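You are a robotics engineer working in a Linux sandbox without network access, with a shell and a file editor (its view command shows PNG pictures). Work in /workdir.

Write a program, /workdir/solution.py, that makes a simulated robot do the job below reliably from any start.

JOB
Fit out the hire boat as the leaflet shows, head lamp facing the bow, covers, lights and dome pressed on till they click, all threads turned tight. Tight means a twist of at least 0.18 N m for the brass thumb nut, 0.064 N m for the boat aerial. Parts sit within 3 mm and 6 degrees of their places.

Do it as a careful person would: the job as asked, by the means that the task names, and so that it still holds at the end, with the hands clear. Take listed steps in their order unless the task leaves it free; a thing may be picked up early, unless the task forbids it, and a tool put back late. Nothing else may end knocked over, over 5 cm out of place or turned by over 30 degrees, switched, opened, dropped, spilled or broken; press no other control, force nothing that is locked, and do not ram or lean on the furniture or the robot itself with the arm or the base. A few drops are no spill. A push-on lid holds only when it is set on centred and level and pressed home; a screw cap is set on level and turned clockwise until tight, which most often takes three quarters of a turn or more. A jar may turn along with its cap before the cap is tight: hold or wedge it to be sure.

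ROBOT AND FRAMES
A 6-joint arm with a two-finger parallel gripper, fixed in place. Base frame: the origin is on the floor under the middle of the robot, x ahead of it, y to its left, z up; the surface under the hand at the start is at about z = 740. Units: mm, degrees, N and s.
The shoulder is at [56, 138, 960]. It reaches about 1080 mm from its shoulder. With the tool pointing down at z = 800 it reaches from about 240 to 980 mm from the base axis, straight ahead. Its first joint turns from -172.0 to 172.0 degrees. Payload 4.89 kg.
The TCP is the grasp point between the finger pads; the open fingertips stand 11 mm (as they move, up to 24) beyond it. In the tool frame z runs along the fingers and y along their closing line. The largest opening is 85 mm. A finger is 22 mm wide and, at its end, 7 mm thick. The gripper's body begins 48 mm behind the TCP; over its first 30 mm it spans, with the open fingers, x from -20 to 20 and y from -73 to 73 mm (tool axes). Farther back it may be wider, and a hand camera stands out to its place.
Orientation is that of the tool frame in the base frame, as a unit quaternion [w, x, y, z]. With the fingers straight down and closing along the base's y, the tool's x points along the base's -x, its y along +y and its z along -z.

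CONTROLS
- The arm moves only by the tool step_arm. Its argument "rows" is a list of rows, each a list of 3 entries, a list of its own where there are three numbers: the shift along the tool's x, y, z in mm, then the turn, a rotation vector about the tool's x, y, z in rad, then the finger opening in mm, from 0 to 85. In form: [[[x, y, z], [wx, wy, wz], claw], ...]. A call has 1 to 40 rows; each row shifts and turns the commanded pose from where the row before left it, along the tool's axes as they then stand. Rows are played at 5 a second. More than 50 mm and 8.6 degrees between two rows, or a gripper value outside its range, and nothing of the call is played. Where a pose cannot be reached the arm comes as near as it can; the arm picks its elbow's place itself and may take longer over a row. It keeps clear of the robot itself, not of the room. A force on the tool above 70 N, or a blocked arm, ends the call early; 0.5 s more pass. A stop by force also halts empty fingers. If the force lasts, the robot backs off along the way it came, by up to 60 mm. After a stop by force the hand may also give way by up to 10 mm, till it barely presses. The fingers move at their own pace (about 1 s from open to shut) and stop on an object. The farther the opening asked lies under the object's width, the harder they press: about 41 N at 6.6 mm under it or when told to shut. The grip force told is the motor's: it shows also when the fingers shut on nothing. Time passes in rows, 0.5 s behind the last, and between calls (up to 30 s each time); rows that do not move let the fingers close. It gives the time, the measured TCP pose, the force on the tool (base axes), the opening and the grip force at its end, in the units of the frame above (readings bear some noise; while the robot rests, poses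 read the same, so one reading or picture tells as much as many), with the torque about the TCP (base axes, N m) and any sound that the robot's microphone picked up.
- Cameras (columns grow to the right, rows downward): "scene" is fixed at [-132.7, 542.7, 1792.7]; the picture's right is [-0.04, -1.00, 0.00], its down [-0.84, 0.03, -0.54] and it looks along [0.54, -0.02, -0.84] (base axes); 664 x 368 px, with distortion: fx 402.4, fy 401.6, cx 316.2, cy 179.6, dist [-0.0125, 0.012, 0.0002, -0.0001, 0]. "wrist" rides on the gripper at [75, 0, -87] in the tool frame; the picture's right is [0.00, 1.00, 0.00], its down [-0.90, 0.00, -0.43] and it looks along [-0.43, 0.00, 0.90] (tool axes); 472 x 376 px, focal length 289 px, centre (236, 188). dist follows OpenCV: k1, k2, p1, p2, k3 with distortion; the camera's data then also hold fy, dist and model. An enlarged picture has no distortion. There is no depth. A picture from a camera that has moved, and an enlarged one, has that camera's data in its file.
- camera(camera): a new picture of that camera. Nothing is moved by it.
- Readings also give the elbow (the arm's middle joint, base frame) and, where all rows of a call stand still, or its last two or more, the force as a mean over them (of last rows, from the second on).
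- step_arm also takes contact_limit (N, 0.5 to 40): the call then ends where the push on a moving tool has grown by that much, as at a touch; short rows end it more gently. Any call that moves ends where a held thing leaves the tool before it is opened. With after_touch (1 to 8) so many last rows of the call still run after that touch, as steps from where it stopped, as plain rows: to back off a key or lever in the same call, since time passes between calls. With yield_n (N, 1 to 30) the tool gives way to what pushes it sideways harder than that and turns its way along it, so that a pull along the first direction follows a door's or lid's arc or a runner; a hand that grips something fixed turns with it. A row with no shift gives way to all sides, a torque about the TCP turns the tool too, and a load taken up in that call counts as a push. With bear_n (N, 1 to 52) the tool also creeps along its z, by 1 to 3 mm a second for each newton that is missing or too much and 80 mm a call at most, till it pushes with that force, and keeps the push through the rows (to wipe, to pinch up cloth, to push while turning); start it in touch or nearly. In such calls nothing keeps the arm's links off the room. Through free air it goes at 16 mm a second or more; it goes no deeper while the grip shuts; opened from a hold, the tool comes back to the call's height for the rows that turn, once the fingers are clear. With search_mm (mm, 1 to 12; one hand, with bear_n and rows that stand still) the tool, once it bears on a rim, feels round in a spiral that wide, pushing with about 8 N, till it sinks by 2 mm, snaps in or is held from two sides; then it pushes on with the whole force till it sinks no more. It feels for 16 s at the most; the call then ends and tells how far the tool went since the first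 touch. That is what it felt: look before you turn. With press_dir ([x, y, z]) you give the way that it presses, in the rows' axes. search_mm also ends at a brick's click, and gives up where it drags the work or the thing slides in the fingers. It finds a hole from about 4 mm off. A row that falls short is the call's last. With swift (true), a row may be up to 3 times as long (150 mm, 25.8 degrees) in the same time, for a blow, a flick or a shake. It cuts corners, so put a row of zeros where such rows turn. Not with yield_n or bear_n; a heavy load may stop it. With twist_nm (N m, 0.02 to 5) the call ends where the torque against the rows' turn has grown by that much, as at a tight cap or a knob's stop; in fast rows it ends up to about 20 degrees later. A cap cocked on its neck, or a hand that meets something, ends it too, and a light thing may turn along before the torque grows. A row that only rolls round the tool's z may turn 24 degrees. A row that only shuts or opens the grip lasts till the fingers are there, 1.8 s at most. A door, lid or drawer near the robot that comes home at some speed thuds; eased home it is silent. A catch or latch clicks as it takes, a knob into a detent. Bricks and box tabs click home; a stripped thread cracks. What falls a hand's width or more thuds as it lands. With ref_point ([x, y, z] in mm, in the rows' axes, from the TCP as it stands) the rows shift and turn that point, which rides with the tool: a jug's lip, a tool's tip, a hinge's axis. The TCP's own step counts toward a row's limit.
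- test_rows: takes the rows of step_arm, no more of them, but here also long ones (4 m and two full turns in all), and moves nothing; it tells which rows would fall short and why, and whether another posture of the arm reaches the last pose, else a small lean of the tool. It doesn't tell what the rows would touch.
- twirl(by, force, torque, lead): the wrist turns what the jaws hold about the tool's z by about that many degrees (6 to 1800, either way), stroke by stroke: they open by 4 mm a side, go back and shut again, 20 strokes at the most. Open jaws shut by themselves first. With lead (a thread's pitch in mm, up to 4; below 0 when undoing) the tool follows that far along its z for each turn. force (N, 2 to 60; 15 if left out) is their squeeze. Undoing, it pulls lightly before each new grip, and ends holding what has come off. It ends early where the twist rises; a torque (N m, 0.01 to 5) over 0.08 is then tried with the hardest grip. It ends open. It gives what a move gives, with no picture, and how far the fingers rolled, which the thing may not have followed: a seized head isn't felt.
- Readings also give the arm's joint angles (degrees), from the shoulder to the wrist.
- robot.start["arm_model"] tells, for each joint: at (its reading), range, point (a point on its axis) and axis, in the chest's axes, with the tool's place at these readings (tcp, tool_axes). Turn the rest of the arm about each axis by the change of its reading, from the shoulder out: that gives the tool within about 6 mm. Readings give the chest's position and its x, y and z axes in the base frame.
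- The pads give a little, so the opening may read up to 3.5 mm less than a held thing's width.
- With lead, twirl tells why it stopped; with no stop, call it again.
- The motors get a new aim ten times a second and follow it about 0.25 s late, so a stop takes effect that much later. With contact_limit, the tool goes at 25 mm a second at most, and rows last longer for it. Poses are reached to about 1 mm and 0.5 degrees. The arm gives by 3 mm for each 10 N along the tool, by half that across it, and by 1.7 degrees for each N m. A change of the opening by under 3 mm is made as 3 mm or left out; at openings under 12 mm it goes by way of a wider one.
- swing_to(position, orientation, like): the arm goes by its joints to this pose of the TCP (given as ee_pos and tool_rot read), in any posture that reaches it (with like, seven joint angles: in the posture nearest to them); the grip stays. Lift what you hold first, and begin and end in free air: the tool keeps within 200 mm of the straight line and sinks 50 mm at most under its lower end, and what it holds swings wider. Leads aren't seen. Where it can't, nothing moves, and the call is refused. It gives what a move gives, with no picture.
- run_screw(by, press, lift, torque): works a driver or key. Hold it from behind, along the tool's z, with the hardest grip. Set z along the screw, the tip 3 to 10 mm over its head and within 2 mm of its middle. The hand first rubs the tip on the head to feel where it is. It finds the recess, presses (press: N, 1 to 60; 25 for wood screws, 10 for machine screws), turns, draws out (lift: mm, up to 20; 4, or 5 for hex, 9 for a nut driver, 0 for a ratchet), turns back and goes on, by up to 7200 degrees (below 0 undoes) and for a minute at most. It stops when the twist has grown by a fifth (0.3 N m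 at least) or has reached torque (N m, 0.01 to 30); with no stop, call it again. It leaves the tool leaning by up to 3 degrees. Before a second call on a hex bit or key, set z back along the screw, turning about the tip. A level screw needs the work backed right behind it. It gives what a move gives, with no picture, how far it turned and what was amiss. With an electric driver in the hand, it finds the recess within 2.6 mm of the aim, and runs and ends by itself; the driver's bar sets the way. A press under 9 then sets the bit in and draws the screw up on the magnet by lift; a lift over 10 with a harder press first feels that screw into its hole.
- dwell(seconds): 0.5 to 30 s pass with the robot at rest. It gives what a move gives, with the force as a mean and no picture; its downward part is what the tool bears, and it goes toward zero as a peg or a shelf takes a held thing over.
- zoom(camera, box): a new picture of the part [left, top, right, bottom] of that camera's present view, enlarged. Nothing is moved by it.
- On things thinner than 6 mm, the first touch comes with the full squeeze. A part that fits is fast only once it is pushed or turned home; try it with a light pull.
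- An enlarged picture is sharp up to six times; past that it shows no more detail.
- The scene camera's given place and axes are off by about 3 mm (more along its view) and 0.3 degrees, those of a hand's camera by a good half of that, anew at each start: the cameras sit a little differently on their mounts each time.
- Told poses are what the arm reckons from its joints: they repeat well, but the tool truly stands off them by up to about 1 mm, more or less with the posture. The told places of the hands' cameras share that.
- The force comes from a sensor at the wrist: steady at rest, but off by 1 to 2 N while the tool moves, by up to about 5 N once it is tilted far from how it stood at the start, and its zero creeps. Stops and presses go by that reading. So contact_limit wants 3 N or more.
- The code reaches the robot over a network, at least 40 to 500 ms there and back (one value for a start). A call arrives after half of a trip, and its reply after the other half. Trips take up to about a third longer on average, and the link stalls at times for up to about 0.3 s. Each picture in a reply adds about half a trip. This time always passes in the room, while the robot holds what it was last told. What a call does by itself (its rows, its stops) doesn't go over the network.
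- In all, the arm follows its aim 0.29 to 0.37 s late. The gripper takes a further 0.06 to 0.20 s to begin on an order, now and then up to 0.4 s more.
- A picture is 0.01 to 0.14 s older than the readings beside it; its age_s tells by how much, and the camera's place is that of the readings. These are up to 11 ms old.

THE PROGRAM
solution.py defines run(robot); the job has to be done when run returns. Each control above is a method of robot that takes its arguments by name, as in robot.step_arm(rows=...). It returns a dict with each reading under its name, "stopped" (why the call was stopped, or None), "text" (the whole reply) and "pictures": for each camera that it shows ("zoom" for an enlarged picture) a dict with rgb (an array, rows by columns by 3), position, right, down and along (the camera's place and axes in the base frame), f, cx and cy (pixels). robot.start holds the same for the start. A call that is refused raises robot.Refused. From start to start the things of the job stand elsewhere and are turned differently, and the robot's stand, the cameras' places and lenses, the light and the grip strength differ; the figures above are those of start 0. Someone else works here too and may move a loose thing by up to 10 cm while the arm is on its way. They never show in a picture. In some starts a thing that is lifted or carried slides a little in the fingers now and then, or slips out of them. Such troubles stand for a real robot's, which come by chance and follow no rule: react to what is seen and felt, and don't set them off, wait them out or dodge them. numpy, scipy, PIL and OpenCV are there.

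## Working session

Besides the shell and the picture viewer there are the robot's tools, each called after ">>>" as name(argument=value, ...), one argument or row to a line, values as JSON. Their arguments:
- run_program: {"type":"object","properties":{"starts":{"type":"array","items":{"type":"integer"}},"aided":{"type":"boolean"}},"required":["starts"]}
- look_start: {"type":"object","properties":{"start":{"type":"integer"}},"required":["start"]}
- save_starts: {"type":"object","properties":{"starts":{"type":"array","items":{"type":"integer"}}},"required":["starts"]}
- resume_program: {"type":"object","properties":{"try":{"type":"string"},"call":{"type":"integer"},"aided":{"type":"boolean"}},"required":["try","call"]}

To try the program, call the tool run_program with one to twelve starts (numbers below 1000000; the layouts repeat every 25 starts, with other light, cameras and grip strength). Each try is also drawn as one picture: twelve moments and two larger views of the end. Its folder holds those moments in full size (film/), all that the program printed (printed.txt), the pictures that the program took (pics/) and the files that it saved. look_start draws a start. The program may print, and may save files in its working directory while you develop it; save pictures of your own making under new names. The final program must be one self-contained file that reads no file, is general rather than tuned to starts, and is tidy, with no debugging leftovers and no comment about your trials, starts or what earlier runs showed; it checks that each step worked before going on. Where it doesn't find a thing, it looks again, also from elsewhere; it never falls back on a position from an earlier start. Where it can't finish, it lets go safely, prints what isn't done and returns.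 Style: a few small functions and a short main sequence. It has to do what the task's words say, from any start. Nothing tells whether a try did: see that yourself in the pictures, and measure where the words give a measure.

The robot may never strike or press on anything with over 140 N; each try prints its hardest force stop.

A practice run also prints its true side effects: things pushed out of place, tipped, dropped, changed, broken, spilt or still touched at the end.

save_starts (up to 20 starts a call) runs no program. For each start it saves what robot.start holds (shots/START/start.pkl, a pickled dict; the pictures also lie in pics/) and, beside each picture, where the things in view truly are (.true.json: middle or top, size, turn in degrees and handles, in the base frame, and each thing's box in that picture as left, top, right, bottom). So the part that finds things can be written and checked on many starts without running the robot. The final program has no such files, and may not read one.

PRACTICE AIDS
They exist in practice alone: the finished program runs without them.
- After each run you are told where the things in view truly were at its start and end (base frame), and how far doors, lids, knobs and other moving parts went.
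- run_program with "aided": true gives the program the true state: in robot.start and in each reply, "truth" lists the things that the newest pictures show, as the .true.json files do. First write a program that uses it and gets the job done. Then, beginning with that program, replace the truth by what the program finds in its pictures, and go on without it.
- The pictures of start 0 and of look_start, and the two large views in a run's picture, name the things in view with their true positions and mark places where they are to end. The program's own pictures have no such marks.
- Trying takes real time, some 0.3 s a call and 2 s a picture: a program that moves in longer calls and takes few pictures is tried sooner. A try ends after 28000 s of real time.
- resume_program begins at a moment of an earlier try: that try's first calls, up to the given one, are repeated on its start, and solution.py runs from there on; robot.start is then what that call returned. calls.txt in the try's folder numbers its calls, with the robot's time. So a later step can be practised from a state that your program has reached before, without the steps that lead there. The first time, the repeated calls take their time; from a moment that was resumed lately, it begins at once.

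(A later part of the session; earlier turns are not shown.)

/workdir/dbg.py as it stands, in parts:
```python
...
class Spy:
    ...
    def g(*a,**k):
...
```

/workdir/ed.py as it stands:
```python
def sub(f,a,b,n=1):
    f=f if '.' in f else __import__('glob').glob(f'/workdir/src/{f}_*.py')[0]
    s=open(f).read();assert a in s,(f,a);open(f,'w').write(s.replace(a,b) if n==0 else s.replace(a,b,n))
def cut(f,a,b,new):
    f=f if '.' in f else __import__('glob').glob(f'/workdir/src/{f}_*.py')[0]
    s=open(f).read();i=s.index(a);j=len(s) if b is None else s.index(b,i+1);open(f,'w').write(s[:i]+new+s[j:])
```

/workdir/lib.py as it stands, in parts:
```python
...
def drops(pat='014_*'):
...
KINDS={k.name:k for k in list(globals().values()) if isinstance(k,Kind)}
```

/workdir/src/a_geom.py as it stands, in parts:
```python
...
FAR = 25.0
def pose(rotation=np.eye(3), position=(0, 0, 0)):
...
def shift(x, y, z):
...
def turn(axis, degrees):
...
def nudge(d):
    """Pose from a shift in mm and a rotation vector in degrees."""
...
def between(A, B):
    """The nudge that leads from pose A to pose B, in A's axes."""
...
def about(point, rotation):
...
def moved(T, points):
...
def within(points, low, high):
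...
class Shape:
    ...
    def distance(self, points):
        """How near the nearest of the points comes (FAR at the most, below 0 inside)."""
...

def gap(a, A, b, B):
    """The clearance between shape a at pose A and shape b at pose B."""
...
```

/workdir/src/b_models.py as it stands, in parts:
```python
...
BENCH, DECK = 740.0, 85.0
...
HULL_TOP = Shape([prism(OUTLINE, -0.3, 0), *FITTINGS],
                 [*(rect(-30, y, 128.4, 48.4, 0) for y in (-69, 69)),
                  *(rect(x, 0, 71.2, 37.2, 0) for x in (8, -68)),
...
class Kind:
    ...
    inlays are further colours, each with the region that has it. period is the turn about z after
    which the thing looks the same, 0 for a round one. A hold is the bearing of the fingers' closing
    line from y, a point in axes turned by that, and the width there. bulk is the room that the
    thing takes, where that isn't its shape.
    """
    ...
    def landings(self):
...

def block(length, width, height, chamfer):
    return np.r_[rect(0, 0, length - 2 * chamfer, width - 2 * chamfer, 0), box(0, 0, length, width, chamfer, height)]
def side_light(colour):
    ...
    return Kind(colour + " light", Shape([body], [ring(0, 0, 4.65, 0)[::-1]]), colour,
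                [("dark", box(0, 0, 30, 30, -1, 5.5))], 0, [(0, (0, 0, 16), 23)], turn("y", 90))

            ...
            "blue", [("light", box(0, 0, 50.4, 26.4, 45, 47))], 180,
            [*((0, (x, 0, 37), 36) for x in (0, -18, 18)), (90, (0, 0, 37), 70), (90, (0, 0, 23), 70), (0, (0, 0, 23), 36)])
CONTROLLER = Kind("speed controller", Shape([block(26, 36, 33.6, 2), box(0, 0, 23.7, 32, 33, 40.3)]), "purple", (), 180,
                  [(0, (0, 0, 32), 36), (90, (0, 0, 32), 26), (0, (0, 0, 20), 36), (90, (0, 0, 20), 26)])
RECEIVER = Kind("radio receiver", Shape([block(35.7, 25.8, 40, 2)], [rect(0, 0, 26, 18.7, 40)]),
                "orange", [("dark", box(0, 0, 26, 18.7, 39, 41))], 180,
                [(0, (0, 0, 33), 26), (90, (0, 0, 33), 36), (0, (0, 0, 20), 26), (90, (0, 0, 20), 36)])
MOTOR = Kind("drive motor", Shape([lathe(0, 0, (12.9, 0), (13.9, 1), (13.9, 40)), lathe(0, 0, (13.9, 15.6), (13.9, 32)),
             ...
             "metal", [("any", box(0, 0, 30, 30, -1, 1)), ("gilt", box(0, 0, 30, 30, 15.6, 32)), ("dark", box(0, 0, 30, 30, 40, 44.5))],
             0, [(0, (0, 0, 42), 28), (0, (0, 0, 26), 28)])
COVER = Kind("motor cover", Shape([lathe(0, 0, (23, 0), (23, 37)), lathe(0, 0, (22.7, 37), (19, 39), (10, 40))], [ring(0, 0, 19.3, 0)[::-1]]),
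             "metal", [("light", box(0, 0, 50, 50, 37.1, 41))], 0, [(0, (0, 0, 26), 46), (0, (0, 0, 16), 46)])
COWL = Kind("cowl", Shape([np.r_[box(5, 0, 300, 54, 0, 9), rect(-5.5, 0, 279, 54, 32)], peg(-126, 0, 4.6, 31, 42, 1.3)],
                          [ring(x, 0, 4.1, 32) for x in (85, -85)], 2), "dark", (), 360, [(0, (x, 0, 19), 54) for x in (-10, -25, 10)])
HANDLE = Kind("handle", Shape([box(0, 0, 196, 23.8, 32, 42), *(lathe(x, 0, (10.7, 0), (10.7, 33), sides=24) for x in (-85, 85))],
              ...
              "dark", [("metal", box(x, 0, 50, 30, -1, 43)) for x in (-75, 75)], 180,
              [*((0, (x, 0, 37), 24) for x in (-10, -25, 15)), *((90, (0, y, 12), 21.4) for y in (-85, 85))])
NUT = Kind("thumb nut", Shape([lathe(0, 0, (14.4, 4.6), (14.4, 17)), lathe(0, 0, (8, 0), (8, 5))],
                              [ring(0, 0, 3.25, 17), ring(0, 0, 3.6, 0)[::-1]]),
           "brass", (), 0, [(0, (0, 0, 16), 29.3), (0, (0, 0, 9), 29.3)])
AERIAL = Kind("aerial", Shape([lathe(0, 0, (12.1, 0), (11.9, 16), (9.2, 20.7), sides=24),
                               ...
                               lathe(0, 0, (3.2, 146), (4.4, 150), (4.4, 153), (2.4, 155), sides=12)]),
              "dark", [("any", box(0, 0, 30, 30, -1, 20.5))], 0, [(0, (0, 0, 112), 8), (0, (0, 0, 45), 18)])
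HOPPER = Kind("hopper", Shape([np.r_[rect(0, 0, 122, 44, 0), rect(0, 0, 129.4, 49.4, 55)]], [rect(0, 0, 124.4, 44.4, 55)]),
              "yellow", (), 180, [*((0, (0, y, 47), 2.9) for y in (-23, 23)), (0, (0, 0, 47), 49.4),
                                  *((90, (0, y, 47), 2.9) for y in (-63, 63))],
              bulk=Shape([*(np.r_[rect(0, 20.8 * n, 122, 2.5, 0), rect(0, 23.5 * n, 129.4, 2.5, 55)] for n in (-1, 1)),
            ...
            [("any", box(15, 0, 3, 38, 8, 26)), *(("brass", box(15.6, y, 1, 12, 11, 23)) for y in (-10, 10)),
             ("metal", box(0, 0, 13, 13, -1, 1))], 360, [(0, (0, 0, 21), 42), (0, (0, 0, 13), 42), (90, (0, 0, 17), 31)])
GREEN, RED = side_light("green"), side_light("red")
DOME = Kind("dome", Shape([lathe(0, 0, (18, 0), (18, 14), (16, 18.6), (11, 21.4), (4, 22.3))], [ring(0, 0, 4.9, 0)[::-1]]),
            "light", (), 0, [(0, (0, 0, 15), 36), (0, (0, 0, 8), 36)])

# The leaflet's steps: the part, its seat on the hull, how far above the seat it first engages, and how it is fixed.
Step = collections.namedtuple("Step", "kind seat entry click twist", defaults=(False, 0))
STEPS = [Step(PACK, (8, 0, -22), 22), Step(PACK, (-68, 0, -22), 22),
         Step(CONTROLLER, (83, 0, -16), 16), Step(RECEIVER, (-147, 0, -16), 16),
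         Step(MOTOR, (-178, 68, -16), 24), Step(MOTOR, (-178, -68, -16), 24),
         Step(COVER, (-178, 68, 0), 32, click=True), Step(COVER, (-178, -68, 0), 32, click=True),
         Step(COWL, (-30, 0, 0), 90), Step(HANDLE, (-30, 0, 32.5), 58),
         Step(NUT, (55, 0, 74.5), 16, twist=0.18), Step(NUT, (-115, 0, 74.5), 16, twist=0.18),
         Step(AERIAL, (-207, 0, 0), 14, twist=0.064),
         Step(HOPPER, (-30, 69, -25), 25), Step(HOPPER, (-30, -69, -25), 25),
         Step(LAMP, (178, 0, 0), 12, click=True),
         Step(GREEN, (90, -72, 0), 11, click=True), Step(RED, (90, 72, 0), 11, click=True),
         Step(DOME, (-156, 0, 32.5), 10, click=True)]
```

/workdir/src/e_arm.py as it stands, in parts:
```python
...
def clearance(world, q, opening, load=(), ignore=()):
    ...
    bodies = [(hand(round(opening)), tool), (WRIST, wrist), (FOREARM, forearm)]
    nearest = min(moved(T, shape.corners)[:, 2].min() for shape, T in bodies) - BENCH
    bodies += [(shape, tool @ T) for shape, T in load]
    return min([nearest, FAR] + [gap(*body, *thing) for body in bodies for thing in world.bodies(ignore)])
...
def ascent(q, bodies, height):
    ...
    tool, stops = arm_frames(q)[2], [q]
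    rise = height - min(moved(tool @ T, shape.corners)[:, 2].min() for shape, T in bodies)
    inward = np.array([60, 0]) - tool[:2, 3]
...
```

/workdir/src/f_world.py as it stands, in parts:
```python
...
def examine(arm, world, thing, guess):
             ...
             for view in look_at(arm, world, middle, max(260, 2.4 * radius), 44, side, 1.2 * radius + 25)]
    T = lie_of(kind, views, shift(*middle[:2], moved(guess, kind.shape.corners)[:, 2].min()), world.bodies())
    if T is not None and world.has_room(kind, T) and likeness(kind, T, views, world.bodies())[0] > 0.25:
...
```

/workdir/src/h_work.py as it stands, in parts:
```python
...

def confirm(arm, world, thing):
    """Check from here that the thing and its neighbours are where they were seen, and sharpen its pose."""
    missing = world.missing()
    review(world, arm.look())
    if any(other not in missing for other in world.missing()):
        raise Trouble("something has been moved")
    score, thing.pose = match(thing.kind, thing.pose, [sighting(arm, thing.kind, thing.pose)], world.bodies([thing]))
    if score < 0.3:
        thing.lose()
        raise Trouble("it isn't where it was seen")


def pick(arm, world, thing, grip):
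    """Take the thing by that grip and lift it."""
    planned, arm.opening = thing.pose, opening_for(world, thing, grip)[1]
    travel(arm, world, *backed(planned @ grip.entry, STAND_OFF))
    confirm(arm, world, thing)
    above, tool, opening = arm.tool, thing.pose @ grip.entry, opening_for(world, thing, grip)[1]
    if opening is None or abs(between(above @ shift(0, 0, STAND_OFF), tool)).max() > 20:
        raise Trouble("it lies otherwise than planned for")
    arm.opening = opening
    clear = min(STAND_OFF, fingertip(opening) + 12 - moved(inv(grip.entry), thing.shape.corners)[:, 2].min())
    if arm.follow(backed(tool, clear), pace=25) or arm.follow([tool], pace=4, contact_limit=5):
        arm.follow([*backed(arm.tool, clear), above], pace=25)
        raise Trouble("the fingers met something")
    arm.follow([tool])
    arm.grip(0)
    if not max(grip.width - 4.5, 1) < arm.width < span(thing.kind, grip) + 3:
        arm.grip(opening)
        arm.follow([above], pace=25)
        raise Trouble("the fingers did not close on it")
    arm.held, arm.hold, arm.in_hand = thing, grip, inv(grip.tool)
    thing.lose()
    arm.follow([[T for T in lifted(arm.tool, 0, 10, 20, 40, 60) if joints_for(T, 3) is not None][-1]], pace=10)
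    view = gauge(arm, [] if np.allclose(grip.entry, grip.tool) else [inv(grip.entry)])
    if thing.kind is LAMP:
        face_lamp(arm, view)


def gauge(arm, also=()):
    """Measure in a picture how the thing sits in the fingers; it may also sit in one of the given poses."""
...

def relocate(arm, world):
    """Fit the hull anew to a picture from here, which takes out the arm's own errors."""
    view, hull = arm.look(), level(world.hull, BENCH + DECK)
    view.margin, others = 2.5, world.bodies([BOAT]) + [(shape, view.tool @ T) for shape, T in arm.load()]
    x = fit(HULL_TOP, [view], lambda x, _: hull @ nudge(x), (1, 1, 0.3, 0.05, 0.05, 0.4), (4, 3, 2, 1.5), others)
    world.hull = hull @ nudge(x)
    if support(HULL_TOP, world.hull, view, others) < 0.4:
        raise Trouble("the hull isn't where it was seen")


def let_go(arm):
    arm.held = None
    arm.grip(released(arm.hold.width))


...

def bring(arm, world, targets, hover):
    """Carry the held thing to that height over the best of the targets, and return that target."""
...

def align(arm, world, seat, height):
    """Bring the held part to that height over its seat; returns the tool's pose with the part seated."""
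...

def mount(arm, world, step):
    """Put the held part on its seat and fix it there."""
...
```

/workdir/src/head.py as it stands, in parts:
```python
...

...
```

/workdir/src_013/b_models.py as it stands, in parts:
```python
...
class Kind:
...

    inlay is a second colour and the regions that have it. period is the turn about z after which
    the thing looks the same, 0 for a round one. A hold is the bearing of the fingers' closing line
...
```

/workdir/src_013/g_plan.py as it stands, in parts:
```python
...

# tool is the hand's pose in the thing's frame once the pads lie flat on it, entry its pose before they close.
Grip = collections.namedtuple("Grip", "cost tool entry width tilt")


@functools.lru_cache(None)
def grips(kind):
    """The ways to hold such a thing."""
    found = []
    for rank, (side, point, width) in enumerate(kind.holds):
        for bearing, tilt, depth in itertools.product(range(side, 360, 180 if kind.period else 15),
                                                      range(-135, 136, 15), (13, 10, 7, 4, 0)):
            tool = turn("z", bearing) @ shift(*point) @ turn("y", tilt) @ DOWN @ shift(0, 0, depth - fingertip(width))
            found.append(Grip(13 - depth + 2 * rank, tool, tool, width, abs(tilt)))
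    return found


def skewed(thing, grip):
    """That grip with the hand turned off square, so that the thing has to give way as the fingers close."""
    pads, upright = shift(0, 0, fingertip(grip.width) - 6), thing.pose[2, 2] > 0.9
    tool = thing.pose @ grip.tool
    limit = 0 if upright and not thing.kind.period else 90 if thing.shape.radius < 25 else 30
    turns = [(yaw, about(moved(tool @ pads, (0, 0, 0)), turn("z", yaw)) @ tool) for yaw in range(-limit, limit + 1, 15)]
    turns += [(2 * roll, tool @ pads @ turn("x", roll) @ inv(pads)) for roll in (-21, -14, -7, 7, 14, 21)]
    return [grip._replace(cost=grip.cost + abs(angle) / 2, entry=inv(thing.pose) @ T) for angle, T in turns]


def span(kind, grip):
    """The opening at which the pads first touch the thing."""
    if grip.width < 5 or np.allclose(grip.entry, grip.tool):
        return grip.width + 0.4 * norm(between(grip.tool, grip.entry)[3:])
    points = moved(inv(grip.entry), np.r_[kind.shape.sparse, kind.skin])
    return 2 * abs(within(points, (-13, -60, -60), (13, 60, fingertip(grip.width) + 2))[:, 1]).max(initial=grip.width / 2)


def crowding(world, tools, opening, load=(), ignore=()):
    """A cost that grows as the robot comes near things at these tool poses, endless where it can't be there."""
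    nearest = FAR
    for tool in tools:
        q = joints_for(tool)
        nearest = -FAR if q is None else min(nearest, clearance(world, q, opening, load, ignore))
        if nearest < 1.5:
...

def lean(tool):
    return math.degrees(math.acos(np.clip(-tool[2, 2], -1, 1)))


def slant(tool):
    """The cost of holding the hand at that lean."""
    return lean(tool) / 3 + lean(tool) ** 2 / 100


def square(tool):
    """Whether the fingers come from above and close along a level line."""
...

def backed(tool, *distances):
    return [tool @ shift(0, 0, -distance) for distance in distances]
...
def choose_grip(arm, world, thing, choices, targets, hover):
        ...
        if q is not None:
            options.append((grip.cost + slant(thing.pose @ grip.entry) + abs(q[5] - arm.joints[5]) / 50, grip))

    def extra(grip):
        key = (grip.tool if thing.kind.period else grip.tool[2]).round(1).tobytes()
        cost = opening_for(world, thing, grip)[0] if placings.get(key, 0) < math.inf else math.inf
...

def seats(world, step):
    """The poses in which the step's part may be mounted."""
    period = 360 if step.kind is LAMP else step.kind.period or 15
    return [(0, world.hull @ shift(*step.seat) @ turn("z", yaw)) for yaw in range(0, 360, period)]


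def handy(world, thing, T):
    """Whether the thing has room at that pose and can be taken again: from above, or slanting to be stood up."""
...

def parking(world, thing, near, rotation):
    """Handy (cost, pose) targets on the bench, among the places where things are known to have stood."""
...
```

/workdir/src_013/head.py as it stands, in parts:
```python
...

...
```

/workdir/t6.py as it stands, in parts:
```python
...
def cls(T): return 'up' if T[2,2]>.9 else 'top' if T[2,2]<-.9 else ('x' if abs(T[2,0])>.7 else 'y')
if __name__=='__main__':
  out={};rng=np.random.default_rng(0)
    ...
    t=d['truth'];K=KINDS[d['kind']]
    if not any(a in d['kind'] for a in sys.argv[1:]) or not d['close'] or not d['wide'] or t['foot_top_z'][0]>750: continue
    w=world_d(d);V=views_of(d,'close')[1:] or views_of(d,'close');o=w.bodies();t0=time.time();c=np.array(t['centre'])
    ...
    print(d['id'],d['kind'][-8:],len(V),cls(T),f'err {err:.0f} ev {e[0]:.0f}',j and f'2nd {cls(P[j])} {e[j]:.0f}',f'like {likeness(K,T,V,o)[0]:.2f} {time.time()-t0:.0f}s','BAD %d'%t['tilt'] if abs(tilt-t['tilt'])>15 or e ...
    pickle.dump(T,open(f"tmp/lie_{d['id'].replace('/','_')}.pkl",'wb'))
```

```bash
cd /workdir && python3 - <<'P'
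from ed import *
cut('b','# The leaflet','STEPS = ','''# The leaflet's steps: the part, its seat on the hull, how far above the seat it first engages,
# how far above it it may come to bear before it is fixed, and how it is fixed.
Step = collections.namedtuple("Step", "kind seat entry slack click twist", defaults=(3, False, 0))
''')
cut('b','STEPS = ',None,'''STEPS = [Step(PACK, (8, 0, -22), 22), Step(PACK, (-68, 0, -22), 22),
         Step(CONTROLLER, (83, 0, -16), 16), Step(RECEIVER, (-147, 0, -16), 16),
         Step(MOTOR, (-178, 68, -16), 24), Step(MOTOR, (-178, -68, -16), 24),
         Step(COVER, (-178, 68, 0), 32, 4.5, click=True), Step(COVER, (-178, -68, 0), 32, 4.5, click=True),
         Step(COWL, (-30, 0, 0), 90), Step(HANDLE, (-30, 0, 32.5), 58),
         Step(NUT, (55, 0, 74.5), 16, 7.5, twist=0.18), Step(NUT, (-115, 0, 74.5), 16, 7.5, twist=0.18),
         Step(AERIAL, (-207, 0, 0), 14, 7.5, twist=0.064),
         Step(HOPPER, (-30, 69, -25), 25), Step(HOPPER, (-30, -69, -25), 25),
         Step(LAMP, (178, 0, 0), 12, 4.5, click=True),
         Step(GREEN, (90, -72, 0), 11, 9, click=True), Step(RED, (90, 72, 0), 11, 9, click=True),
         Step(DOME, (-156, 0, 32.5), 10, 9, click=True)]
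''')
# ---- planner
cut('g','def skewed','def crowding','''def skewed(thing, grip):
    """That grip with the hand turned off square, so that the thing has to give way as the fingers close."""
    tool, upright = thing.pose @ grip.tool, abs(thing.pose[2, 2]) > 0.9
    pads = moved(tool, (0, 0, fingertip(grip.width) - 6))
    limit = 0 if upright and not thing.kind.period else 90 if thing.shape.radius < 25 else 30
    return [grip._replace(cost=grip.cost + abs(yaw) / 2, entry=inv(thing.pose) @ about(pads, turn("z", yaw)) @ tool)
            for yaw in range(-limit, limit + 1, 15)]


def span(kind, grip):
    """The opening at which the pads first touch the thing."""
    if grip.width < 5 or np.allclose(grip.entry, grip.tool):
        return grip.width + 0.4 * norm(between(grip.tool, grip.entry)[3:])
    points = moved(inv(grip.entry), np.r_[kind.shape.sparse, kind.skin])
    return 2 * abs(within(points, (-13, -60, -60), (13, 60, fingertip(grip.width) + 2))[:, 1]).max(initial=grip.width / 2)


''')
sub('g','''            options.append((grip.cost + slant(thing.pose @ grip.entry) + abs(q[5] - arm.joints[5]) / 50, grip))
''','''            failures = sum(abs(grip.entry - entry)[:3, :3].max() < 0.2 for entry in thing.failed_grips)
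            options.append((grip.cost + slant(thing.pose @ grip.entry) + abs(q[5] - arm.joints[5]) / 50 + 6 * failures, grip))
''')
cut('g','def seats','def handy','''def seats(world, step):
    """The poses in which the step's part may be mounted."""
    return [(0, world.hull @ shift(*step.seat) @ turn("z", yaw)) for yaw in range(0, 360, step.kind.period or 15)]


''')
cut('g','def parking',None,'''def on_bench(world, places):
    """Those of the places that are well in reach and lie among the places where things are known to have stood."""
    outlines = [moved(T, shape.corners)[:, :2] for shape, T in ((HULL, world.hull), (LEAFLET, world.card))]
    ground = ConvexHull(np.vstack([*outlines, *world.ground])).equations
    reach = norm(places[:, :2] - (60, 0), axis=1)
    return places[((places[:, :2] @ ground[:, :2].T + ground[:, 2]).max(1) < -5) & (reach > 300) & (reach < 850)]


def parking(world, thing, near, rotation):
    """Handy (cost, pose) targets on the bench."""
    rest, targets = thing.kind.resting(pose(rotation[:3, :3])), []
    grid = np.array([(x, y, 0) for x in range(-600, 601, 30) for y in range(-600, 601, 30)])
    for place in sorted(on_bench(world, np.r_[near[:2], BENCH] + grid), key=lambda place: norm(place - near)):
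        if len(targets) < 40 and min(shape.distance(moved(inv(T), [place + (0, 0, 30)])) for shape, T in world.bodies([thing])) >= FAR:
            poses = [(norm(place[:2] - near[:2]) / 30 + abs(yaw) / 60, shift(*place) @ turn("z", yaw) @ rest) for yaw in range(-180, 180, 30)]
            if thing.kind.period == 0 and rest[2, 2] > 0.9:
                targets += poses * handy(world, thing, poses[0][1])
            else:
                targets += [(cost, T) for cost, T in poses if handy(world, thing, T)]
    return targets


def dragging(world, thing):
    """Poses of the closed hand on the thing's top before and after drawing it to where it has more room, or None."""
    def room(way):
        return min(gap(thing.shape, shift(*way) @ thing.pose, *body) for body in world.bodies([thing]))

    def extra(way):
        if any(room(way * share) < min(room(0 * way), 3) - 1.5 for share in np.linspace(0.1, 1, 10)):
            return math.inf
        return FAR - room(way) + 30 * (not handy(world, thing, shift(*way) @ thing.pose))
    middle, skin = moved(thing.pose, thing.shape.middle), moved(thing.pose, thing.kind.skin)
    crest = skin[skin[:, 2] > skin[norm(skin[:, :2] - middle[:2], axis=1) < 25, 2].max() - 1]
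    top = crest[np.argsort(norm(crest - middle, axis=1))[:8]].mean(0)
    tools = [shift(*top) @ turn("z", bearing) @ turn("y", tilt) @ DOWN @ shift(0, 0, -fingertip(0) - abs(tilt) / 5)
             for bearing in range(0, 360, 15) for tilt in (0, -15, 15, -30, 30, -45, 45)]
    places = np.array([moved(shift(*middle) @ turn("z", bearing), (length, 0, 0)) for bearing in range(0, 360, 20) for length in (20, 35, 50, 75)])
    way = cheapest([(norm(place - middle) / 10, place - middle) for place in on_bench(world, places)], extra)[1]
    if way is None:
        return None
    return cheapest([(slant(tool), (tool, shift(*way) @ tool)) for tool in tools],
                    lambda ends: crowding(world, [*backed(ends[0], 0, 30, STAND_OFF), *backed(ends[1], 0, 55)], 0, ignore=[thing]))[1]


def plan(arm, world, step):
    """A part for the step, a grip (None if there is none), and the rotation to park it with (None to mount it)."""
    things = [thing for thing in world.loose() if thing.kind is step.kind]
    if not things:
        raise Trouble("it can't be found")
    for thing in things:
        choices = [grip for grip in grips(step.kind) if grip.tilt <= (0 if step.twist else 15) and square(thing.pose @ grip.tool)]
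        grip = choose_grip(arm, world, thing, choices, seats(world, step), step.entry + 25)
        if grip:
            return thing, grip, None
    for thing in things:
        choices = [grip for grip in grips(step.kind) if square(thing.pose @ grip.tool)]
        righting = [] if thing.pose[2, 2] > 0.9 else [np.eye(4)] if thing.pose[2, 2] > -0.9 else TOPPLED[:2]
        for rotation in [*righting, thing.pose]:
            options = [option for grip in choices for option in skewed(thing, grip)] if rotation is thing.pose else choices
            grip = choose_grip(arm, world, thing, options, parking(world, thing, thing.pose[:3, 3], rotation), 30)
            if grip:
                return thing, grip, rotation
    return things[0], None, None
''')
# ---- work
cut('h','def confirm','def gauge','''def confirm(arm, world, thing):
    """Check from here that the thing and its neighbours are where they were seen, and sharpen its pose."""
    missing = world.missing()
    review(world, arm.look())
    if thing.pose is not None:
        score, T = match(thing.kind, thing.pose, [sighting(arm, thing.kind, thing.pose)], world.bodies([thing]), 0.1)
        if score > 0.3 and norm(between(thing.pose, T)[3:]) < 90:
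            thing.pose = T
        elif not thing.vouched:
            thing.lose()
    if world.missing() != missing:
        raise Trouble("something isn't where it was seen")


def pick(arm, world, thing, grip):
    """Take the thing by that grip and lift it."""
    planned, arm.opening = thing.pose, opening_for(world, thing, grip)[1]
    travel(arm, world, *backed(planned @ grip.entry, STAND_OFF))
    confirm(arm, world, thing)
    above, tool, opening = arm.tool, thing.pose @ grip.entry, opening_for(world, thing, grip)[1]
    if opening is None or abs(between(above @ shift(0, 0, STAND_OFF), tool)).max() > 20:
        raise Trouble("it lies otherwise than planned for")
    arm.opening = opening
    clear = min(STAND_OFF, fingertip(opening) + 12 - moved(inv(grip.entry), thing.shape.corners)[:, 2].min())
    thing.lose()
    thing.failed_grips.append(grip.entry)
    if arm.follow(backed(tool, clear), pace=25) or arm.follow([tool], pace=4, contact_limit=5):
        arm.follow([*backed(arm.tool, clear), above], pace=25)
        raise Trouble("the fingers met something")
    arm.follow([tool])
    arm.grip(0)
    if not max(grip.width - 4.5, 1) < arm.width < span(thing.kind, grip) + 3:
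        arm.grip(opening)
        arm.follow([above], pace=25)
        raise Trouble("the fingers did not close on it")
    arm.held, arm.hold, arm.in_hand = thing, grip, inv(grip.tool)
    arm.follow([[T for T in lifted(arm.tool, 0, 10, 20, 40, 60) if joints_for(T, 3) is not None][-1]], pace=10)
    view = gauge(arm, [] if np.allclose(grip.entry, grip.tool) else [inv(grip.entry)])
    if support(thing.kind.shape, view.tool @ arm.in_hand, view) < 0.4 and len(thing.failed_grips) < 3:
        set_down(arm, tool)
        raise Trouble("it can't be made out in the fingers")
    thing.failed_grips.pop()
    if thing.kind is LAMP:
        face_lamp(arm, view)


''')
cut('h','def relocate','def let_go','''def relocate(arm, world):
    """Fit the hull anew to a picture from here, which takes out the arm's own errors."""
    view = arm.look()
    view.margin, others = 2.5, world.bodies([BOAT]) + [(shape, view.tool @ T) for shape, T in arm.load()]
    for reaches in ((), (12, 8, 5), (40, 25, 15, 8, 5)):
        hull = settle(BOAT, level(world.hull, BENCH + DECK), [view], others, reaches)
        hull = hull @ nudge(fit(HULL_TOP, [view], lambda x, _: hull @ nudge(x), (1, 1, 0.3, 0.05, 0.05, 0.4), (4, 3, 2, 1.5), others))
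        if support(HULL_TOP, hull, view, others) > 0.45:
            world.hull = hull
            return
    raise Trouble("the hull isn't where it was seen")


''')
cut('h','def bring','def align','''def set_down(arm, tool):
    """Lower the held thing till it bears, with the tool at about that pose, and let go of it."""
    if not arm.follow(lifted(tool, 5), pace=5, contact_limit=7):
        arm.follow(lifted(tool, -10), pace=1, contact_limit=3)
    let_go(arm)
    withdraw(arm)


def bring(arm, world, targets, hover):
    """Carry the held thing to that height over the best of the targets, and return that target."""
    for in_hand in (arm.in_hand, inv(arm.hold.tool)):
        target = placing(world, arm.held, in_hand, arm.hold.width, targets, hover)[1]
        if target is not None and abs(between(in_hand, arm.in_hand)).max() < 5:
            travel(arm, world, *lifted(target @ inv(arm.in_hand), hover))
            return target
    raise Trouble("it can't be set down as it is held")


def park(arm, world, rotation):
    """Set the held thing down on the bench, turned like that, and see how it has come to lie."""
    thing = arm.held
    target = bring(arm, world, parking(world, thing, thing.last_seen, rotation), 30)
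    gauge(arm)
    set_down(arm, target @ inv(arm.in_hand))
    thing.last_seen, thing.failed_grips = moved(target, thing.shape.middle), []
    examine(arm, world, thing, target)
    thing.vouched = False


def drag(arm, world, thing):
    """Draw a thing that can't be gripped out to a freer place, with the closed fingers bearing on its top."""
    ends = dragging(world, thing)
    if ends is None:
        raise Trouble("there is no way to take it")
    arm.opening = 0
    travel(arm, world, *backed(ends[0], STAND_OFF))
    confirm(arm, world, thing)
    thing.lose()
    arm.follow(lifted(ends[0], 10), pace=25)
    arm.follow(lifted(ends[0], -5), pace=1, contact_limit=3)
    arm.follow([ends[1] @ inv(ends[0]) @ arm.tool], pace=4, bear_n=6, press_dir=(-arm.tool[2, :3]).tolist())
    arm.follow(lifted(arm.tool, 10), pace=5)
    withdraw(arm)


''')
cut('h','def mount',None,'''def seated(arm, world, thing):
    """Whether pictures show the part on its seat: one from here, or else others from close by."""
    T, shape, others = world.hull @ thing.seat, thing.kind.shape, world.bodies([thing])
    close = (view for side in (0, 120, 240) for view in look_at(arm, world, moved(T, shape.middle), 300, 30, side, shape.radius + 20))
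    for view in itertools.chain([sighting(arm, thing.kind, T)], close):
        offset = fit(shape, [view], lambda x, _: shift(*x) @ T, (1, 1, 1), (3, 2, 1.5, 1), others)
        if norm(offset) < 4.5 and support(shape, shift(*offset) @ T, view, others) > 0.4:
            return True
    return False


def mount(arm, world, step):
    """Put the held part on its seat and fix it there."""
    thing, hover = arm.held, step.entry + 25
    seat = bring(arm, world, seats(world, step), hover)
    seat = inv(world.hull) @ seat
    for _ in range(3):
        tool, arm.clicked = align(arm, world, seat, step.entry + 6), False
        if lower(arm, tool, step.slack):
            break
        arm.follow(lifted(arm.tool, tool[2, 3] + hover - arm.tool[2, 3]), pace=8)
    else:
        raise Trouble("it doesn't go in")
    thing.seat = seat
    if step.twist:
        tighten(arm, step.twist)
    elif step.click:
        click(arm, world, thing)
    else:
        let_go(arm)
        withdraw(arm)
    if not seated(arm, world, thing):
        thing.seat, thing.last_seen = None, (world.hull @ seat)[:3, 3]
        raise Trouble("it isn't on its seat")


def do_step(arm, world, step):
    """Find the step's part, bring it within easy reach and upright if need be, and mount it."""
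    troubles = collections.Counter()
    for _ in range(20):
        try:
            if arm.held:
                park(arm, world, arm.tool @ arm.in_hand)
            search(arm, world, [step.kind])
            thing, grip, rotation = plan(arm, world, step)
            if grip is None:
                drag(arm, world, thing)
                continue
            pick(arm, world, thing, grip)
            if rotation is None:
                return mount(arm, world, step)
            park(arm, world, rotation)
        except (Trouble, arm.robot.Refused) as trouble:
            print(f"{step.kind.name}: {trouble}")
            troubles[str(trouble)] += 1
            if max(troubles.values()) > 5 or sum(thing.seat is not None for thing in world.things) > STEPS.index(step):
                raise
    raise Trouble("too many tries")


def stand_clear(arm, world):
    """Set down what is still held, and raise the hand."""
    if arm.held:
        try:
            park(arm, world, arm.tool @ arm.in_hand)
        except Trouble:
            if arm.held:
                arm.follow(lifted(arm.tool, BENCH - arm.tool[2, 3]), pace=4, contact_limit=5)
                let_go(arm)
    arm.follow([arm_frames(q)[2] for q in ascent(arm.joints, [(hand(85), np.eye(4))], BENCH + 280)])


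def run(robot):
    arm, world, todo = Arm(robot), World(), list(STEPS)
    try:
        find_boat(arm, world)
        calibrate(arm, world)
        survey(arm, world)
        search(arm, world, [step.kind for step in STEPS])
        while todo:
            do_step(arm, world, todo[0])
            todo.pop(0)
    except (Trouble, robot.Refused) as trouble:
        print(f"Stopped: {trouble}. Not done: {', '.join(step.kind.name for step in todo)}.")
    stand_clear(arm, world)
''')
P
cat > p2.py <<'P'
# planner on fallen parts: p2.py mode kinds...
from t6 import *
class A: joints=np.zeros(6)
def play(w,th,verbose=True):
    st=STEPS[w.things.index(th)];out=[];keep=[(t,t.kind) for t in w.loose() if t.kind is th.kind and t is not th]
    for t,k in keep: t.kind=CARD
    ok=False
    for n in range(6):
        t0=time.time();t,g,rot=plan(A,w,st);c0=cls(t.pose)
        if g is None:
            e=dragging(w,t)
            if e is None: out.append(f'{c0}:NONE');break
            t.pose=e[1]@inv(e[0])@t.pose;out.append(f'{c0}:drag{norm(e[1][:3,3]-e[0][:3,3]):.0f}/{lean(e[0]):.0f}')
        elif rot is None: out.append(f'M{g.tilt or ""}');ok=True;break
        else:
            out.append(f'{c0}:{"H" if rot is t.pose else "U"}{g.tilt}'+(f's{norm(between(g.tool,g.entry)[3:]):.0f}' if not np.allclose(g.tool,g.entry) else ''))
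            t.pose=placing(w,t,inv(g.tool),g.width,parking(w,t,t.pose[:3,3],rot),30)[1]
        if time.time()-t0>8: out[-1]+=f'({time.time()-t0:.0f}s)'
    for t,k in keep: t.kind=k
    return ok,' '.join(out)
if __name__=='__main__':
  for d in drops():
    t=d['truth'];f=f"tmp/lie_{d['id'].replace('/','_')}.pkl"
    if not any(a in d['kind'] for a in sys.argv[1:]) or not os.path.exists(f) or t['foot_top_z'][0]>750: continue
    w=world_d(d);th=w.things[d['index']];th.pose=pickle.load(open(f,'rb'))
    for i,o in enumerate(w.things[:d['index']]): o.pose,o.seat=None,shift(*STEPS[i].seat)
    ok,s=play(w,th)
    if s!='M': print(d['id'],d['kind'][-6:],s,'' if ok else 'FAIL',flush=True)
P
(timeout 550 python3 p2.py pack contr receiver motor > tmp/a.txt &  timeout 550 python3 p2.py hopper cowl handle nut aerial lamp light dome > tmp/b.txt; wait); cat tmp/a.txt tmp/b.txt | awk '{printf "%s; ", $0} END{print ""}' | sed 's/  */ /g'
```

```text
0/0062 r pack top:H135s15(10s) top:H135(8s) top:H135(8s) top:H135(8s) top:H135(8s) top:H135(8s) FAIL; 0/0121 roller x:H90(12s) x:U45 M ; 0/0183 motor x:H90 x:U60 M ; 10/0092 r pack y:U60 M ; 10/0155 ceiver x:U60 M ; 10/0206 motor x:H105(11s) x:U60 M ; 10/0237 cover x:U60 M ; 11/0090 r pack y:H105s15 y:U60 M ; 11/0122 roller x:U60 M ; 11/0153 ceiver x:H90s30 x:U60 M ; 11/0183 motor x:H135(8s) x:U60 M ; 11/0215 motor x:drag35/15(8s) x:U60 M ; 11/0249 cover top:U120 y:U60 M ; 3/0059 r pack up:H45s15 M ; 3/0115 ceiver y:H60s15 y:U60 M ; 4/0087 r pack y:H105s15 y:U60 M ; 4/0118 roller y:H90(11s) y:U60 M ; 4/0150 ceiver y:U60 M ; 4/0181 motor x:U60 M ; 6/0088 r pack y:H105 y:U60 M ; 6/0178 motor x:H90 x:U60 M ; 6/0209 motor x:U60 M ; 8/0059 r pack y:NONE FAIL; 8/0145 motor x:H90s15 x:U60 M ; 9/0090 r pack up:H15 M ; 9/0121 roller x:H45s30 x:U60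 up:H0 up:H0 up:H0 up:H0 FAIL; 9/0152 ceiver y:U60 M ; 9/0194 motor x:H105(9s) x:U60 M ; 0/0359 hopper y:NONE FAIL; 0/0387 light x:H105s60 x:U60 M ; 10/0400 aerial x:drag50/45(22s) x:drag20/0(22s) x:drag20/0(21s) x:drag20/0(21s) x:drag20/0(21s) x:drag20/0(21s) FAIL; 10/0481 dome top:U135 x:U45 M ; 11/0418 hopper y:drag35/0 y:drag20/0 y:drag20/0 y:drag20/0 y:drag20/0 y:drag20/0 FAIL; 11/0446 d lamp top:H135 top:H135 top:H135 top:H135 top:H135 top:H135 FAIL; 3/0212 handle y:H90 y:H90 y:H90 y:H90 y:H90 y:H90 FAIL; 3/0244 mb nut top:drag20/0(33s) top:drag20/0(35s) top:drag20/0(35s) top:drag20/0(37s) top:drag20/0(38s) top:drag20/0(37s) FAIL; 3/0302 hopper up:H15s15 M ; 3/0392 dome top:H135 top:U135 y:U60 M ; 4/0347 hopper y:drag50/0(9s) y:H45s15(13s) y:H45s15(14s) y:H45s15(13s) y:H45s15(13s) y:U30 FAIL; 6/0274 cowl up:drag35/15 M ; 
```

```bash
cd /workdir && python3 - <<'P'
from ed import *
sub('b','''    after which''' if False else '''A hold is the bearing of the fingers' closing
    line from y, a point in axes turned by that, and the width there. bulk is the room that the
    thing takes, where that isn't its shape.''','''holds are the places to grip it,
    best first. bulk is the room that the thing takes, where that isn't its shape.''')
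sub('b','''def block(''','''def hold(x, y, z, width, bearing=0):
    """A frame at that point whose y is the fingers' closing line, at that bearing from the part's y, and the width there."""
    return shift(x, y, z) @ turn("z", bearing), width


def end_holds(y, height):
    """Holds from foot to top near a side, for a part that lies on the other side."""
    return [(shift(0, side * y, height / 2) @ turn("x", 90), height) for side in (1, -1)]


def block(''')
sub('b','[(0, (0, 0, 16), 23)]','[hold(0, 0, 16, 23)]')
sub('b','[*((0, (x, 0, 37), 36) for x in (0, -18, 18)), (90, (0, 0, 37), 70), (90, (0, 0, 23), 70), (0, (0, 0, 23), 36)]','[*(hold(x, 0, 37, 36) for x in (0, -18, 18)), hold(0, 0, 37, 70, 90), hold(0, 0, 23, 70, 90), hold(0, 0, 23, 36), *end_holds(9, 46)]')
sub('b','[(0, (0, 0, 32), 36), (90, (0, 0, 32), 26), (0, (0, 0, 20), 36), (90, (0, 0, 20), 26)]','[*(hold(0, 0, z, *across) for z in (32, 20) for across in ((36, 0), (26, 90))), *end_holds(5, 40.3)]')
sub('b','[(0, (0, 0, 33), 26), (90, (0, 0, 33), 36), (0, (0, 0, 20), 26), (90, (0, 0, 20), 36)]','[*(hold(0, 0, z, *across) for z in (33, 20) for across in ((26, 0), (36, 90))), *end_holds(4, 40)]')
sub('b','[(0, (0, 0, 42), 28), (0, (0, 0, 26), 28)]','[hold(0, 0, z, 28) for z in (42, 26)]')
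sub('b','[(0, (0, 0, 26), 46), (0, (0, 0, 16), 46)]','[hold(0, 0, z, 46) for z in (26, 16)]')
sub('b','[(0, (x, 0, 19), 54) for x in (-10, -25, 10)]','[hold(x, 0, 19, 54) for x in (-10, -25, 10)]')
sub('b','[*((0, (x, 0, 37), 24) for x in (-10, -25, 15)), *((90, (0, y, 12), 21.4) for y in (-85, 85))]','[*(hold(x, 0, 37, 24) for x in (-10, -25, 15)), *(hold(x, 0, 10.5, 21.4, 90) for x in (-85, 85)),\n               *((shift(0, 0, 37) @ turn("x", 90), 10),)]')
sub('b','[(0, (0, 0, 16), 29.3), (0, (0, 0, 9), 29.3)]','[hold(0, 0, z, 29.3) for z in (16, 9)]')
sub('b','[(0, (0, 0, 112), 8), (0, (0, 0, 45), 18)]','[hold(0, 0, 112, 8), hold(0, 0, 45, 18)]')
sub('b','''[*((0, (0, y, 47), 2.9) for y in (-23, 23)), (0, (0, 0, 47), 49.4),
                                  *((90, (0, y, 47), 2.9) for y in (-63, 63))]''','''[*(hold(0, y, 47, 2.9) for y in (-23, 23)), hold(0, 0, 47, 49.4),
                                  *(hold(x, 0, 47, 2.9, 90) for x in (-63, 63)), *end_holds(20, 55)]''')
sub('b','[(0, (0, 0, 21), 42), (0, (0, 0, 13), 42), (90, (0, 0, 17), 31)]','[hold(0, 0, 21, 42), hold(0, 0, 13, 42), hold(0, 0, 17, 31, 90), *end_holds(8, 30)]')
sub('b','[(0, (0, 0, 15), 36), (0, (0, 0, 8), 36)]','[hold(0, 0, z, 36) for z in (15, 8)]')
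sub('e','''    nearest = min(moved(T, shape.corners)[:, 2].min() for shape, T in bodies) - BENCH
''','''    nearest = min((bottom(*body) - BENCH) * weight for body, weight in zip(bodies, (2, 1, 1)))
''')
sub('e','min(moved(tool @ T, shape.corners)[:, 2].min() for shape, T in bodies)','min(bottom(shape, tool @ T) for shape, T in bodies)')
sub('f','moved(guess, kind.shape.corners)[:, 2].min()','bottom(kind.shape, guess)')
sub('h','moved(inv(grip.entry), thing.shape.corners)[:, 2].min()','bottom(thing.shape, inv(grip.entry))')
sub('h','[] if np.allclose(grip.entry, grip.tool) else [inv(grip.entry)]','[inv(grip.entry)] if grip.skew else []')
sub('a','def gap(','''def bottom(shape, T):
    return moved(T, shape.corners)[:, 2].min()


def gap(''')
cut('g','# tool is the','def crowding','''# tool is the hand's pose in the thing's frame once the pads lie flat on it, entry its pose before they close.
Grip = collections.namedtuple("Grip", "cost tool entry width skew")


def lean(tool):
    return math.degrees(math.acos(np.clip(-tool[2, 2], -1, 1)))


def slant(tool):
    """The cost of holding the hand at that lean."""
    return lean(tool) / 3 + lean(tool) ** 2 / 100


def workable(kind, T, grip):
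    """Whether, with the thing resting at T, the fingers come from above, close along a level line and clear the ground."""
    tool = T @ grip.tool
    return lean(tool) < MOST_LEAN and abs(tool[2, 1]) < 0.15 and bottom(hand(round(grip.width)), tool) > bottom(kind.shape, T) + 0.8


@functools.lru_cache(None)
def all_grips(kind):
    found = []
    for rank, (frame, width) in enumerate(kind.holds):
        for flip, tilt, depth, offset in itertools.product((0, 180), range(-180, 180, 15), (13, 10, 7, 4, 0), (0, -7, 7)):
            tool = turn("z", flip) @ frame @ turn("y", tilt) @ DOWN @ shift(offset, 0, depth - fingertip(width))
            if tilt % 90 or not offset:
                found.append(Grip(13 - depth + abs(offset) + 2 * rank, tool, tool, width, 0))
    return found


def grips(kind, T):
    """The ways to hold such a thing where it rests at T."""
    return [grip for grip in all_grips(kind) if workable(kind, T, grip)]


def forward_grips(kind, T):
    """Rotations that bring a thing resting at T nearer to upright, each with the grips that serve for it."""
    if T[2, 2] > 0.9:
        return [(np.eye(4), [grip for grip in grips(kind, T) if lean(grip.tool) < (1 if kind in (NUT, AERIAL) else 16)])]
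    sides = [TOPPLED[0] @ turn("z", bearing) for bearing in range(0, 360, 90 if kind.period else 180)]
    rests = [np.eye(4)] if T[2, 2] > -0.9 else sorted(map(kind.resting, sides), key=lambda rest: moved(rest, kind.shape.middle)[2])
    return [(rest, [grip for grip in grips(kind, T) if workable(kind, rest, grip)]) for rest in rests]


def entries(kind, T, choices, most_skew=0):
    """The grips from all sides of a round thing, or with the hand so far off square that the thing has to give way."""
    if not kind.period and abs(T[2, 2]) > 0.9:
        return [grip._replace(entry=turn("z", spin) @ grip.tool) for grip in choices for spin in range(0, 180, 15)]
    return [grip._replace(cost=grip.cost + abs(skew) / 2, skew=skew, entry=inv(T) @ about(pads, turn("z", skew)) @ T @ grip.tool)
            for grip in choices for pads in [moved(T @ grip.tool, (0, 0, fingertip(grip.width) - 6))]
            for skew in range(-most_skew, most_skew + 1, 15)]


def span(kind, grip):
    """The opening at which the pads first touch the thing."""
    if grip.width < 5 or not grip.skew:
        return grip.width + 0.4 * abs(grip.skew)
    points = moved(inv(grip.entry), np.r_[kind.shape.sparse, kind.skin])
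    return 2 * abs(within(points, (-13, -60, -60), (13, 60, fingertip(grip.width) + 2))[:, 1]).max(initial=grip.width / 2)


''')
cut('g','''def lean(tool):
    return math.degrees(math.acos(np.clip(-tool[2, 2], -1, 1)))


def slant(tool):
    """The cost of holding the hand at that lean."""
    return lean(tool) / 3 + lean(tool) ** 2 / 100


def square''','def backed','')
sub('g','key = (grip.tool if thing.kind.period else grip.tool[2]).round(1).tobytes()','key = grip.tool.tobytes()')
cut('g','def handy','def on_bench','''def handiness(world, thing, rest):
    """A test of whether the thing, resting so at some pose, has room and can be taken by a grip that leads on."""
    useful = sorted((grip for _, choices in forward_grips(thing.kind, rest) for grip in choices), key=lambda grip: -grip.cost)
    distinct = {(grip.tool[:3, :3].round(2) + 0).tobytes(): grip for grip in useful if rest[2, 2] < 0.9 or lean(grip.tool) < 1}
    samples = entries(thing.kind, rest, distinct.values())
    samples = samples[::len(samples) // 24 + 1]

    def handy(T):
        return min(gap(thing.shape, T, *body) for body in world.bodies([thing])) > 14 and any(
            crowding(world, backed(T @ grip.entry, 0, 40, STAND_OFF), min(85, grip.width + 20), ignore=[thing], floor=False) < 2 for grip in samples)
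    return handy


''')
sub('g','''    rest, targets = thing.kind.resting(pose(rotation[:3, :3])), []
''','''    rest, targets = thing.kind.resting(pose(rotation[:3, :3])), []
    handy = handiness(world, thing, rest)
''')
sub('g','rest[2, 2] > 0.9:\n                targets += poses * handy(world, thing, poses[0][1])','abs(rest[2, 2]) > 0.9:\n                targets += poses * handy(poses[0][1])')
sub('g','if handy(world, thing, T)]','if handy(T)]')
sub('g','(not handy(world, thing, shift(*way) @ thing.pose))','(not handy(shift(*way) @ thing.pose))')
sub('g','''    middle, skin = moved(thing.pose''','''    handy = handiness(world, thing, thing.pose)
    middle, skin = moved(thing.pose''')
sub('g',', floor=False','')
cut('g','def plan',None,'''def plan(arm, world, step):
    """A part for the step, a grip (None if there is none), and the rotation to park it with (None to mount it)."""
    kind, things = step.kind, [thing for thing in world.loose() if thing.kind is step.kind]
    if not things:
        raise Trouble("it can't be found")
    moves = [(thing, entries(kind, thing.pose, choices), None if thing.pose[2, 2] > 0.9 else rotation)
             for thing in sorted(things, key=lambda thing: -round(thing.pose[2, 2]))
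             for rotation, choices in forward_grips(kind, thing.pose)]
    moves += [(thing, entries(kind, thing.pose, grips(kind, thing.pose), 90 if kind.shape.radius < 25 else 30), thing.pose)
              for thing in things]
    for thing, choices, rotation in moves:
        if rotation is None:
            grip = choose_grip(arm, world, thing, choices, seats(world, step), step.entry + 25)
        else:
            grip = choices and choose_grip(arm, world, thing, choices, parking(world, thing, thing.pose[:3, 3], rotation), 30)
        if grip:
            return thing, grip, rotation
    return things[0], None, None
''')
sub('p2.py','''f'M{g.tilt or ""}\'''','''f'M{round(lean(g.tool)) or ""}\'''')
sub('p2.py','''{g.tilt}'+(f's{norm(between(g.tool,g.entry)[3:]):.0f}' if not np.allclose(g.tool,g.entry) else ''))''','''{lean(g.tool):.0f}'+(f's{g.skew}' if g.skew else ''))''')
P
python3 - <<'P'
from lib import *
for K in KINDS.values():
    if K.holds: print(K.name,len(all_grips(K)),[( ['top','side','up'][round(T[2,2])+1],len(grips(K,T)),[(len(c),min([g.cost for g in c],default=None),sorted({round(lean(g.tool)) for g in c})) for r,c in forward_grips(K,T)][:4:2]) for T in K.landings()])
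P
```

```text
power pack 5120 [('up', 1446, [(420, 0, [0, 15])]), ('side', 1414, [(312, 0, [30, 45, 60])]), ('side', 678, [(108, 6, [30, 45, 60])]), ('top', 722, [(60, 8, [120, 135, 150]), (126, 10, [120, 135, 150])])]
speed controller 3840 [('up', 904, [(280, 0, [0, 15])]), ('side', 488, [(59, 6, [30, 45, 60])]), ('side', 728, [(103, 2, [30, 45, 60])]), ('top', 520, [(26, 10, [120, 135, 150]), (53, 6, [120, 135, 150])])]
radio receiver 3840 [('up', 906, [(280, 0, [0, 15])]), ('side', 756, [(104, 0, [30, 45, 60])]), ('side', 492, [(59, 8, [30, 45, 60])]), ('top', 504, [(26, 12, [120, 135, 150]), (52, 4, [120, 135, 150])])]
drive motor 1280 [('up', 484, [(140, 0, [0, 15])]), ('side', 284, [(83, 6, [30, 45, 60])]), ('top', 246, [(38, 8, [120, 135, 150])])]
motor cover 1280 [('up', 400, [(132, 0, [0, 15])]), ('side', 452, [(113, 0, [30, 45, 60])]), ('top', 370, [(104, 2, [120, 135, 150])])]
cowl 1920 [('up', 606, [(210, 0, [0, 15])]), ('side', 0, [(0, None, [])]), ('top', 553, [(0, None, []), (316, 0, [120, 135, 150, 165, 180])]), ('side', 0, [(0, None, [])])]
handle 3840 [('up', 926, [(286, 0, [0, 15])]), ('side', 282, [(12, 19, [30, 45, 60])]), ('top', 554, [(42, 15, [120, 135]), (9, 20, [120, 135])])]
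thumb nut 1280 [('up', 236, [(16, 0, [0])]), ('side', 292, [(28, 6, [30, 45, 60])]), ('top', 54, [(5, 15, [120, 135, 150])])]
aerial 1280 [('up', 500, [(20, 0, [0])]), ('side', 118, [(26, 11, [45, 60])])]
hopper 4480 [('up', 1250, [(350, 0, [0, 15])]), ('side', 1160, [(270, 0, [30, 45, 60])]), ('side', 686, [(174, 6, [30, 45, 60])]), ('top', 260, [(14, 19, [120, 135]), (21, 13, [120, 135])])]
head lamp 3200 [('up', 514, [(184, 0, [0, 15])]), ('side', 640, [(49, 3, [30, 45, 60])]), ('side', 568, [(42, 4, [30, 45, 60])]), ('top', 370, [(33, 5, [120, 135, 150]), (26, 10, [120, 135, 150])]), ('side', 600, [(47, 6, [30, 45, 60])]), ('side', 568, [(42, 4, [30, 45, 60])])]
green light 640 [('up', 168, [(62, 0, [0, 15])]), ('side', 98, [(11, 9, [30, 45, 60])]), ('top', 122, [(9, 9, [120, 135, 150])])]
red light 640 [('up', 168, [(62, 0, [0, 15])]), ('side', 98, [(11, 9, [30, 45, 60])]), ('top', 122, [(9, 9, [120, 135, 150])])]
dome 1280 [('up', 206, [(84, 0, [0, 15])]), ('side', 380, [(35, 3, [30, 45, 60])]), ('top', 190, [(33, 8, [120, 135, 150])])]
```

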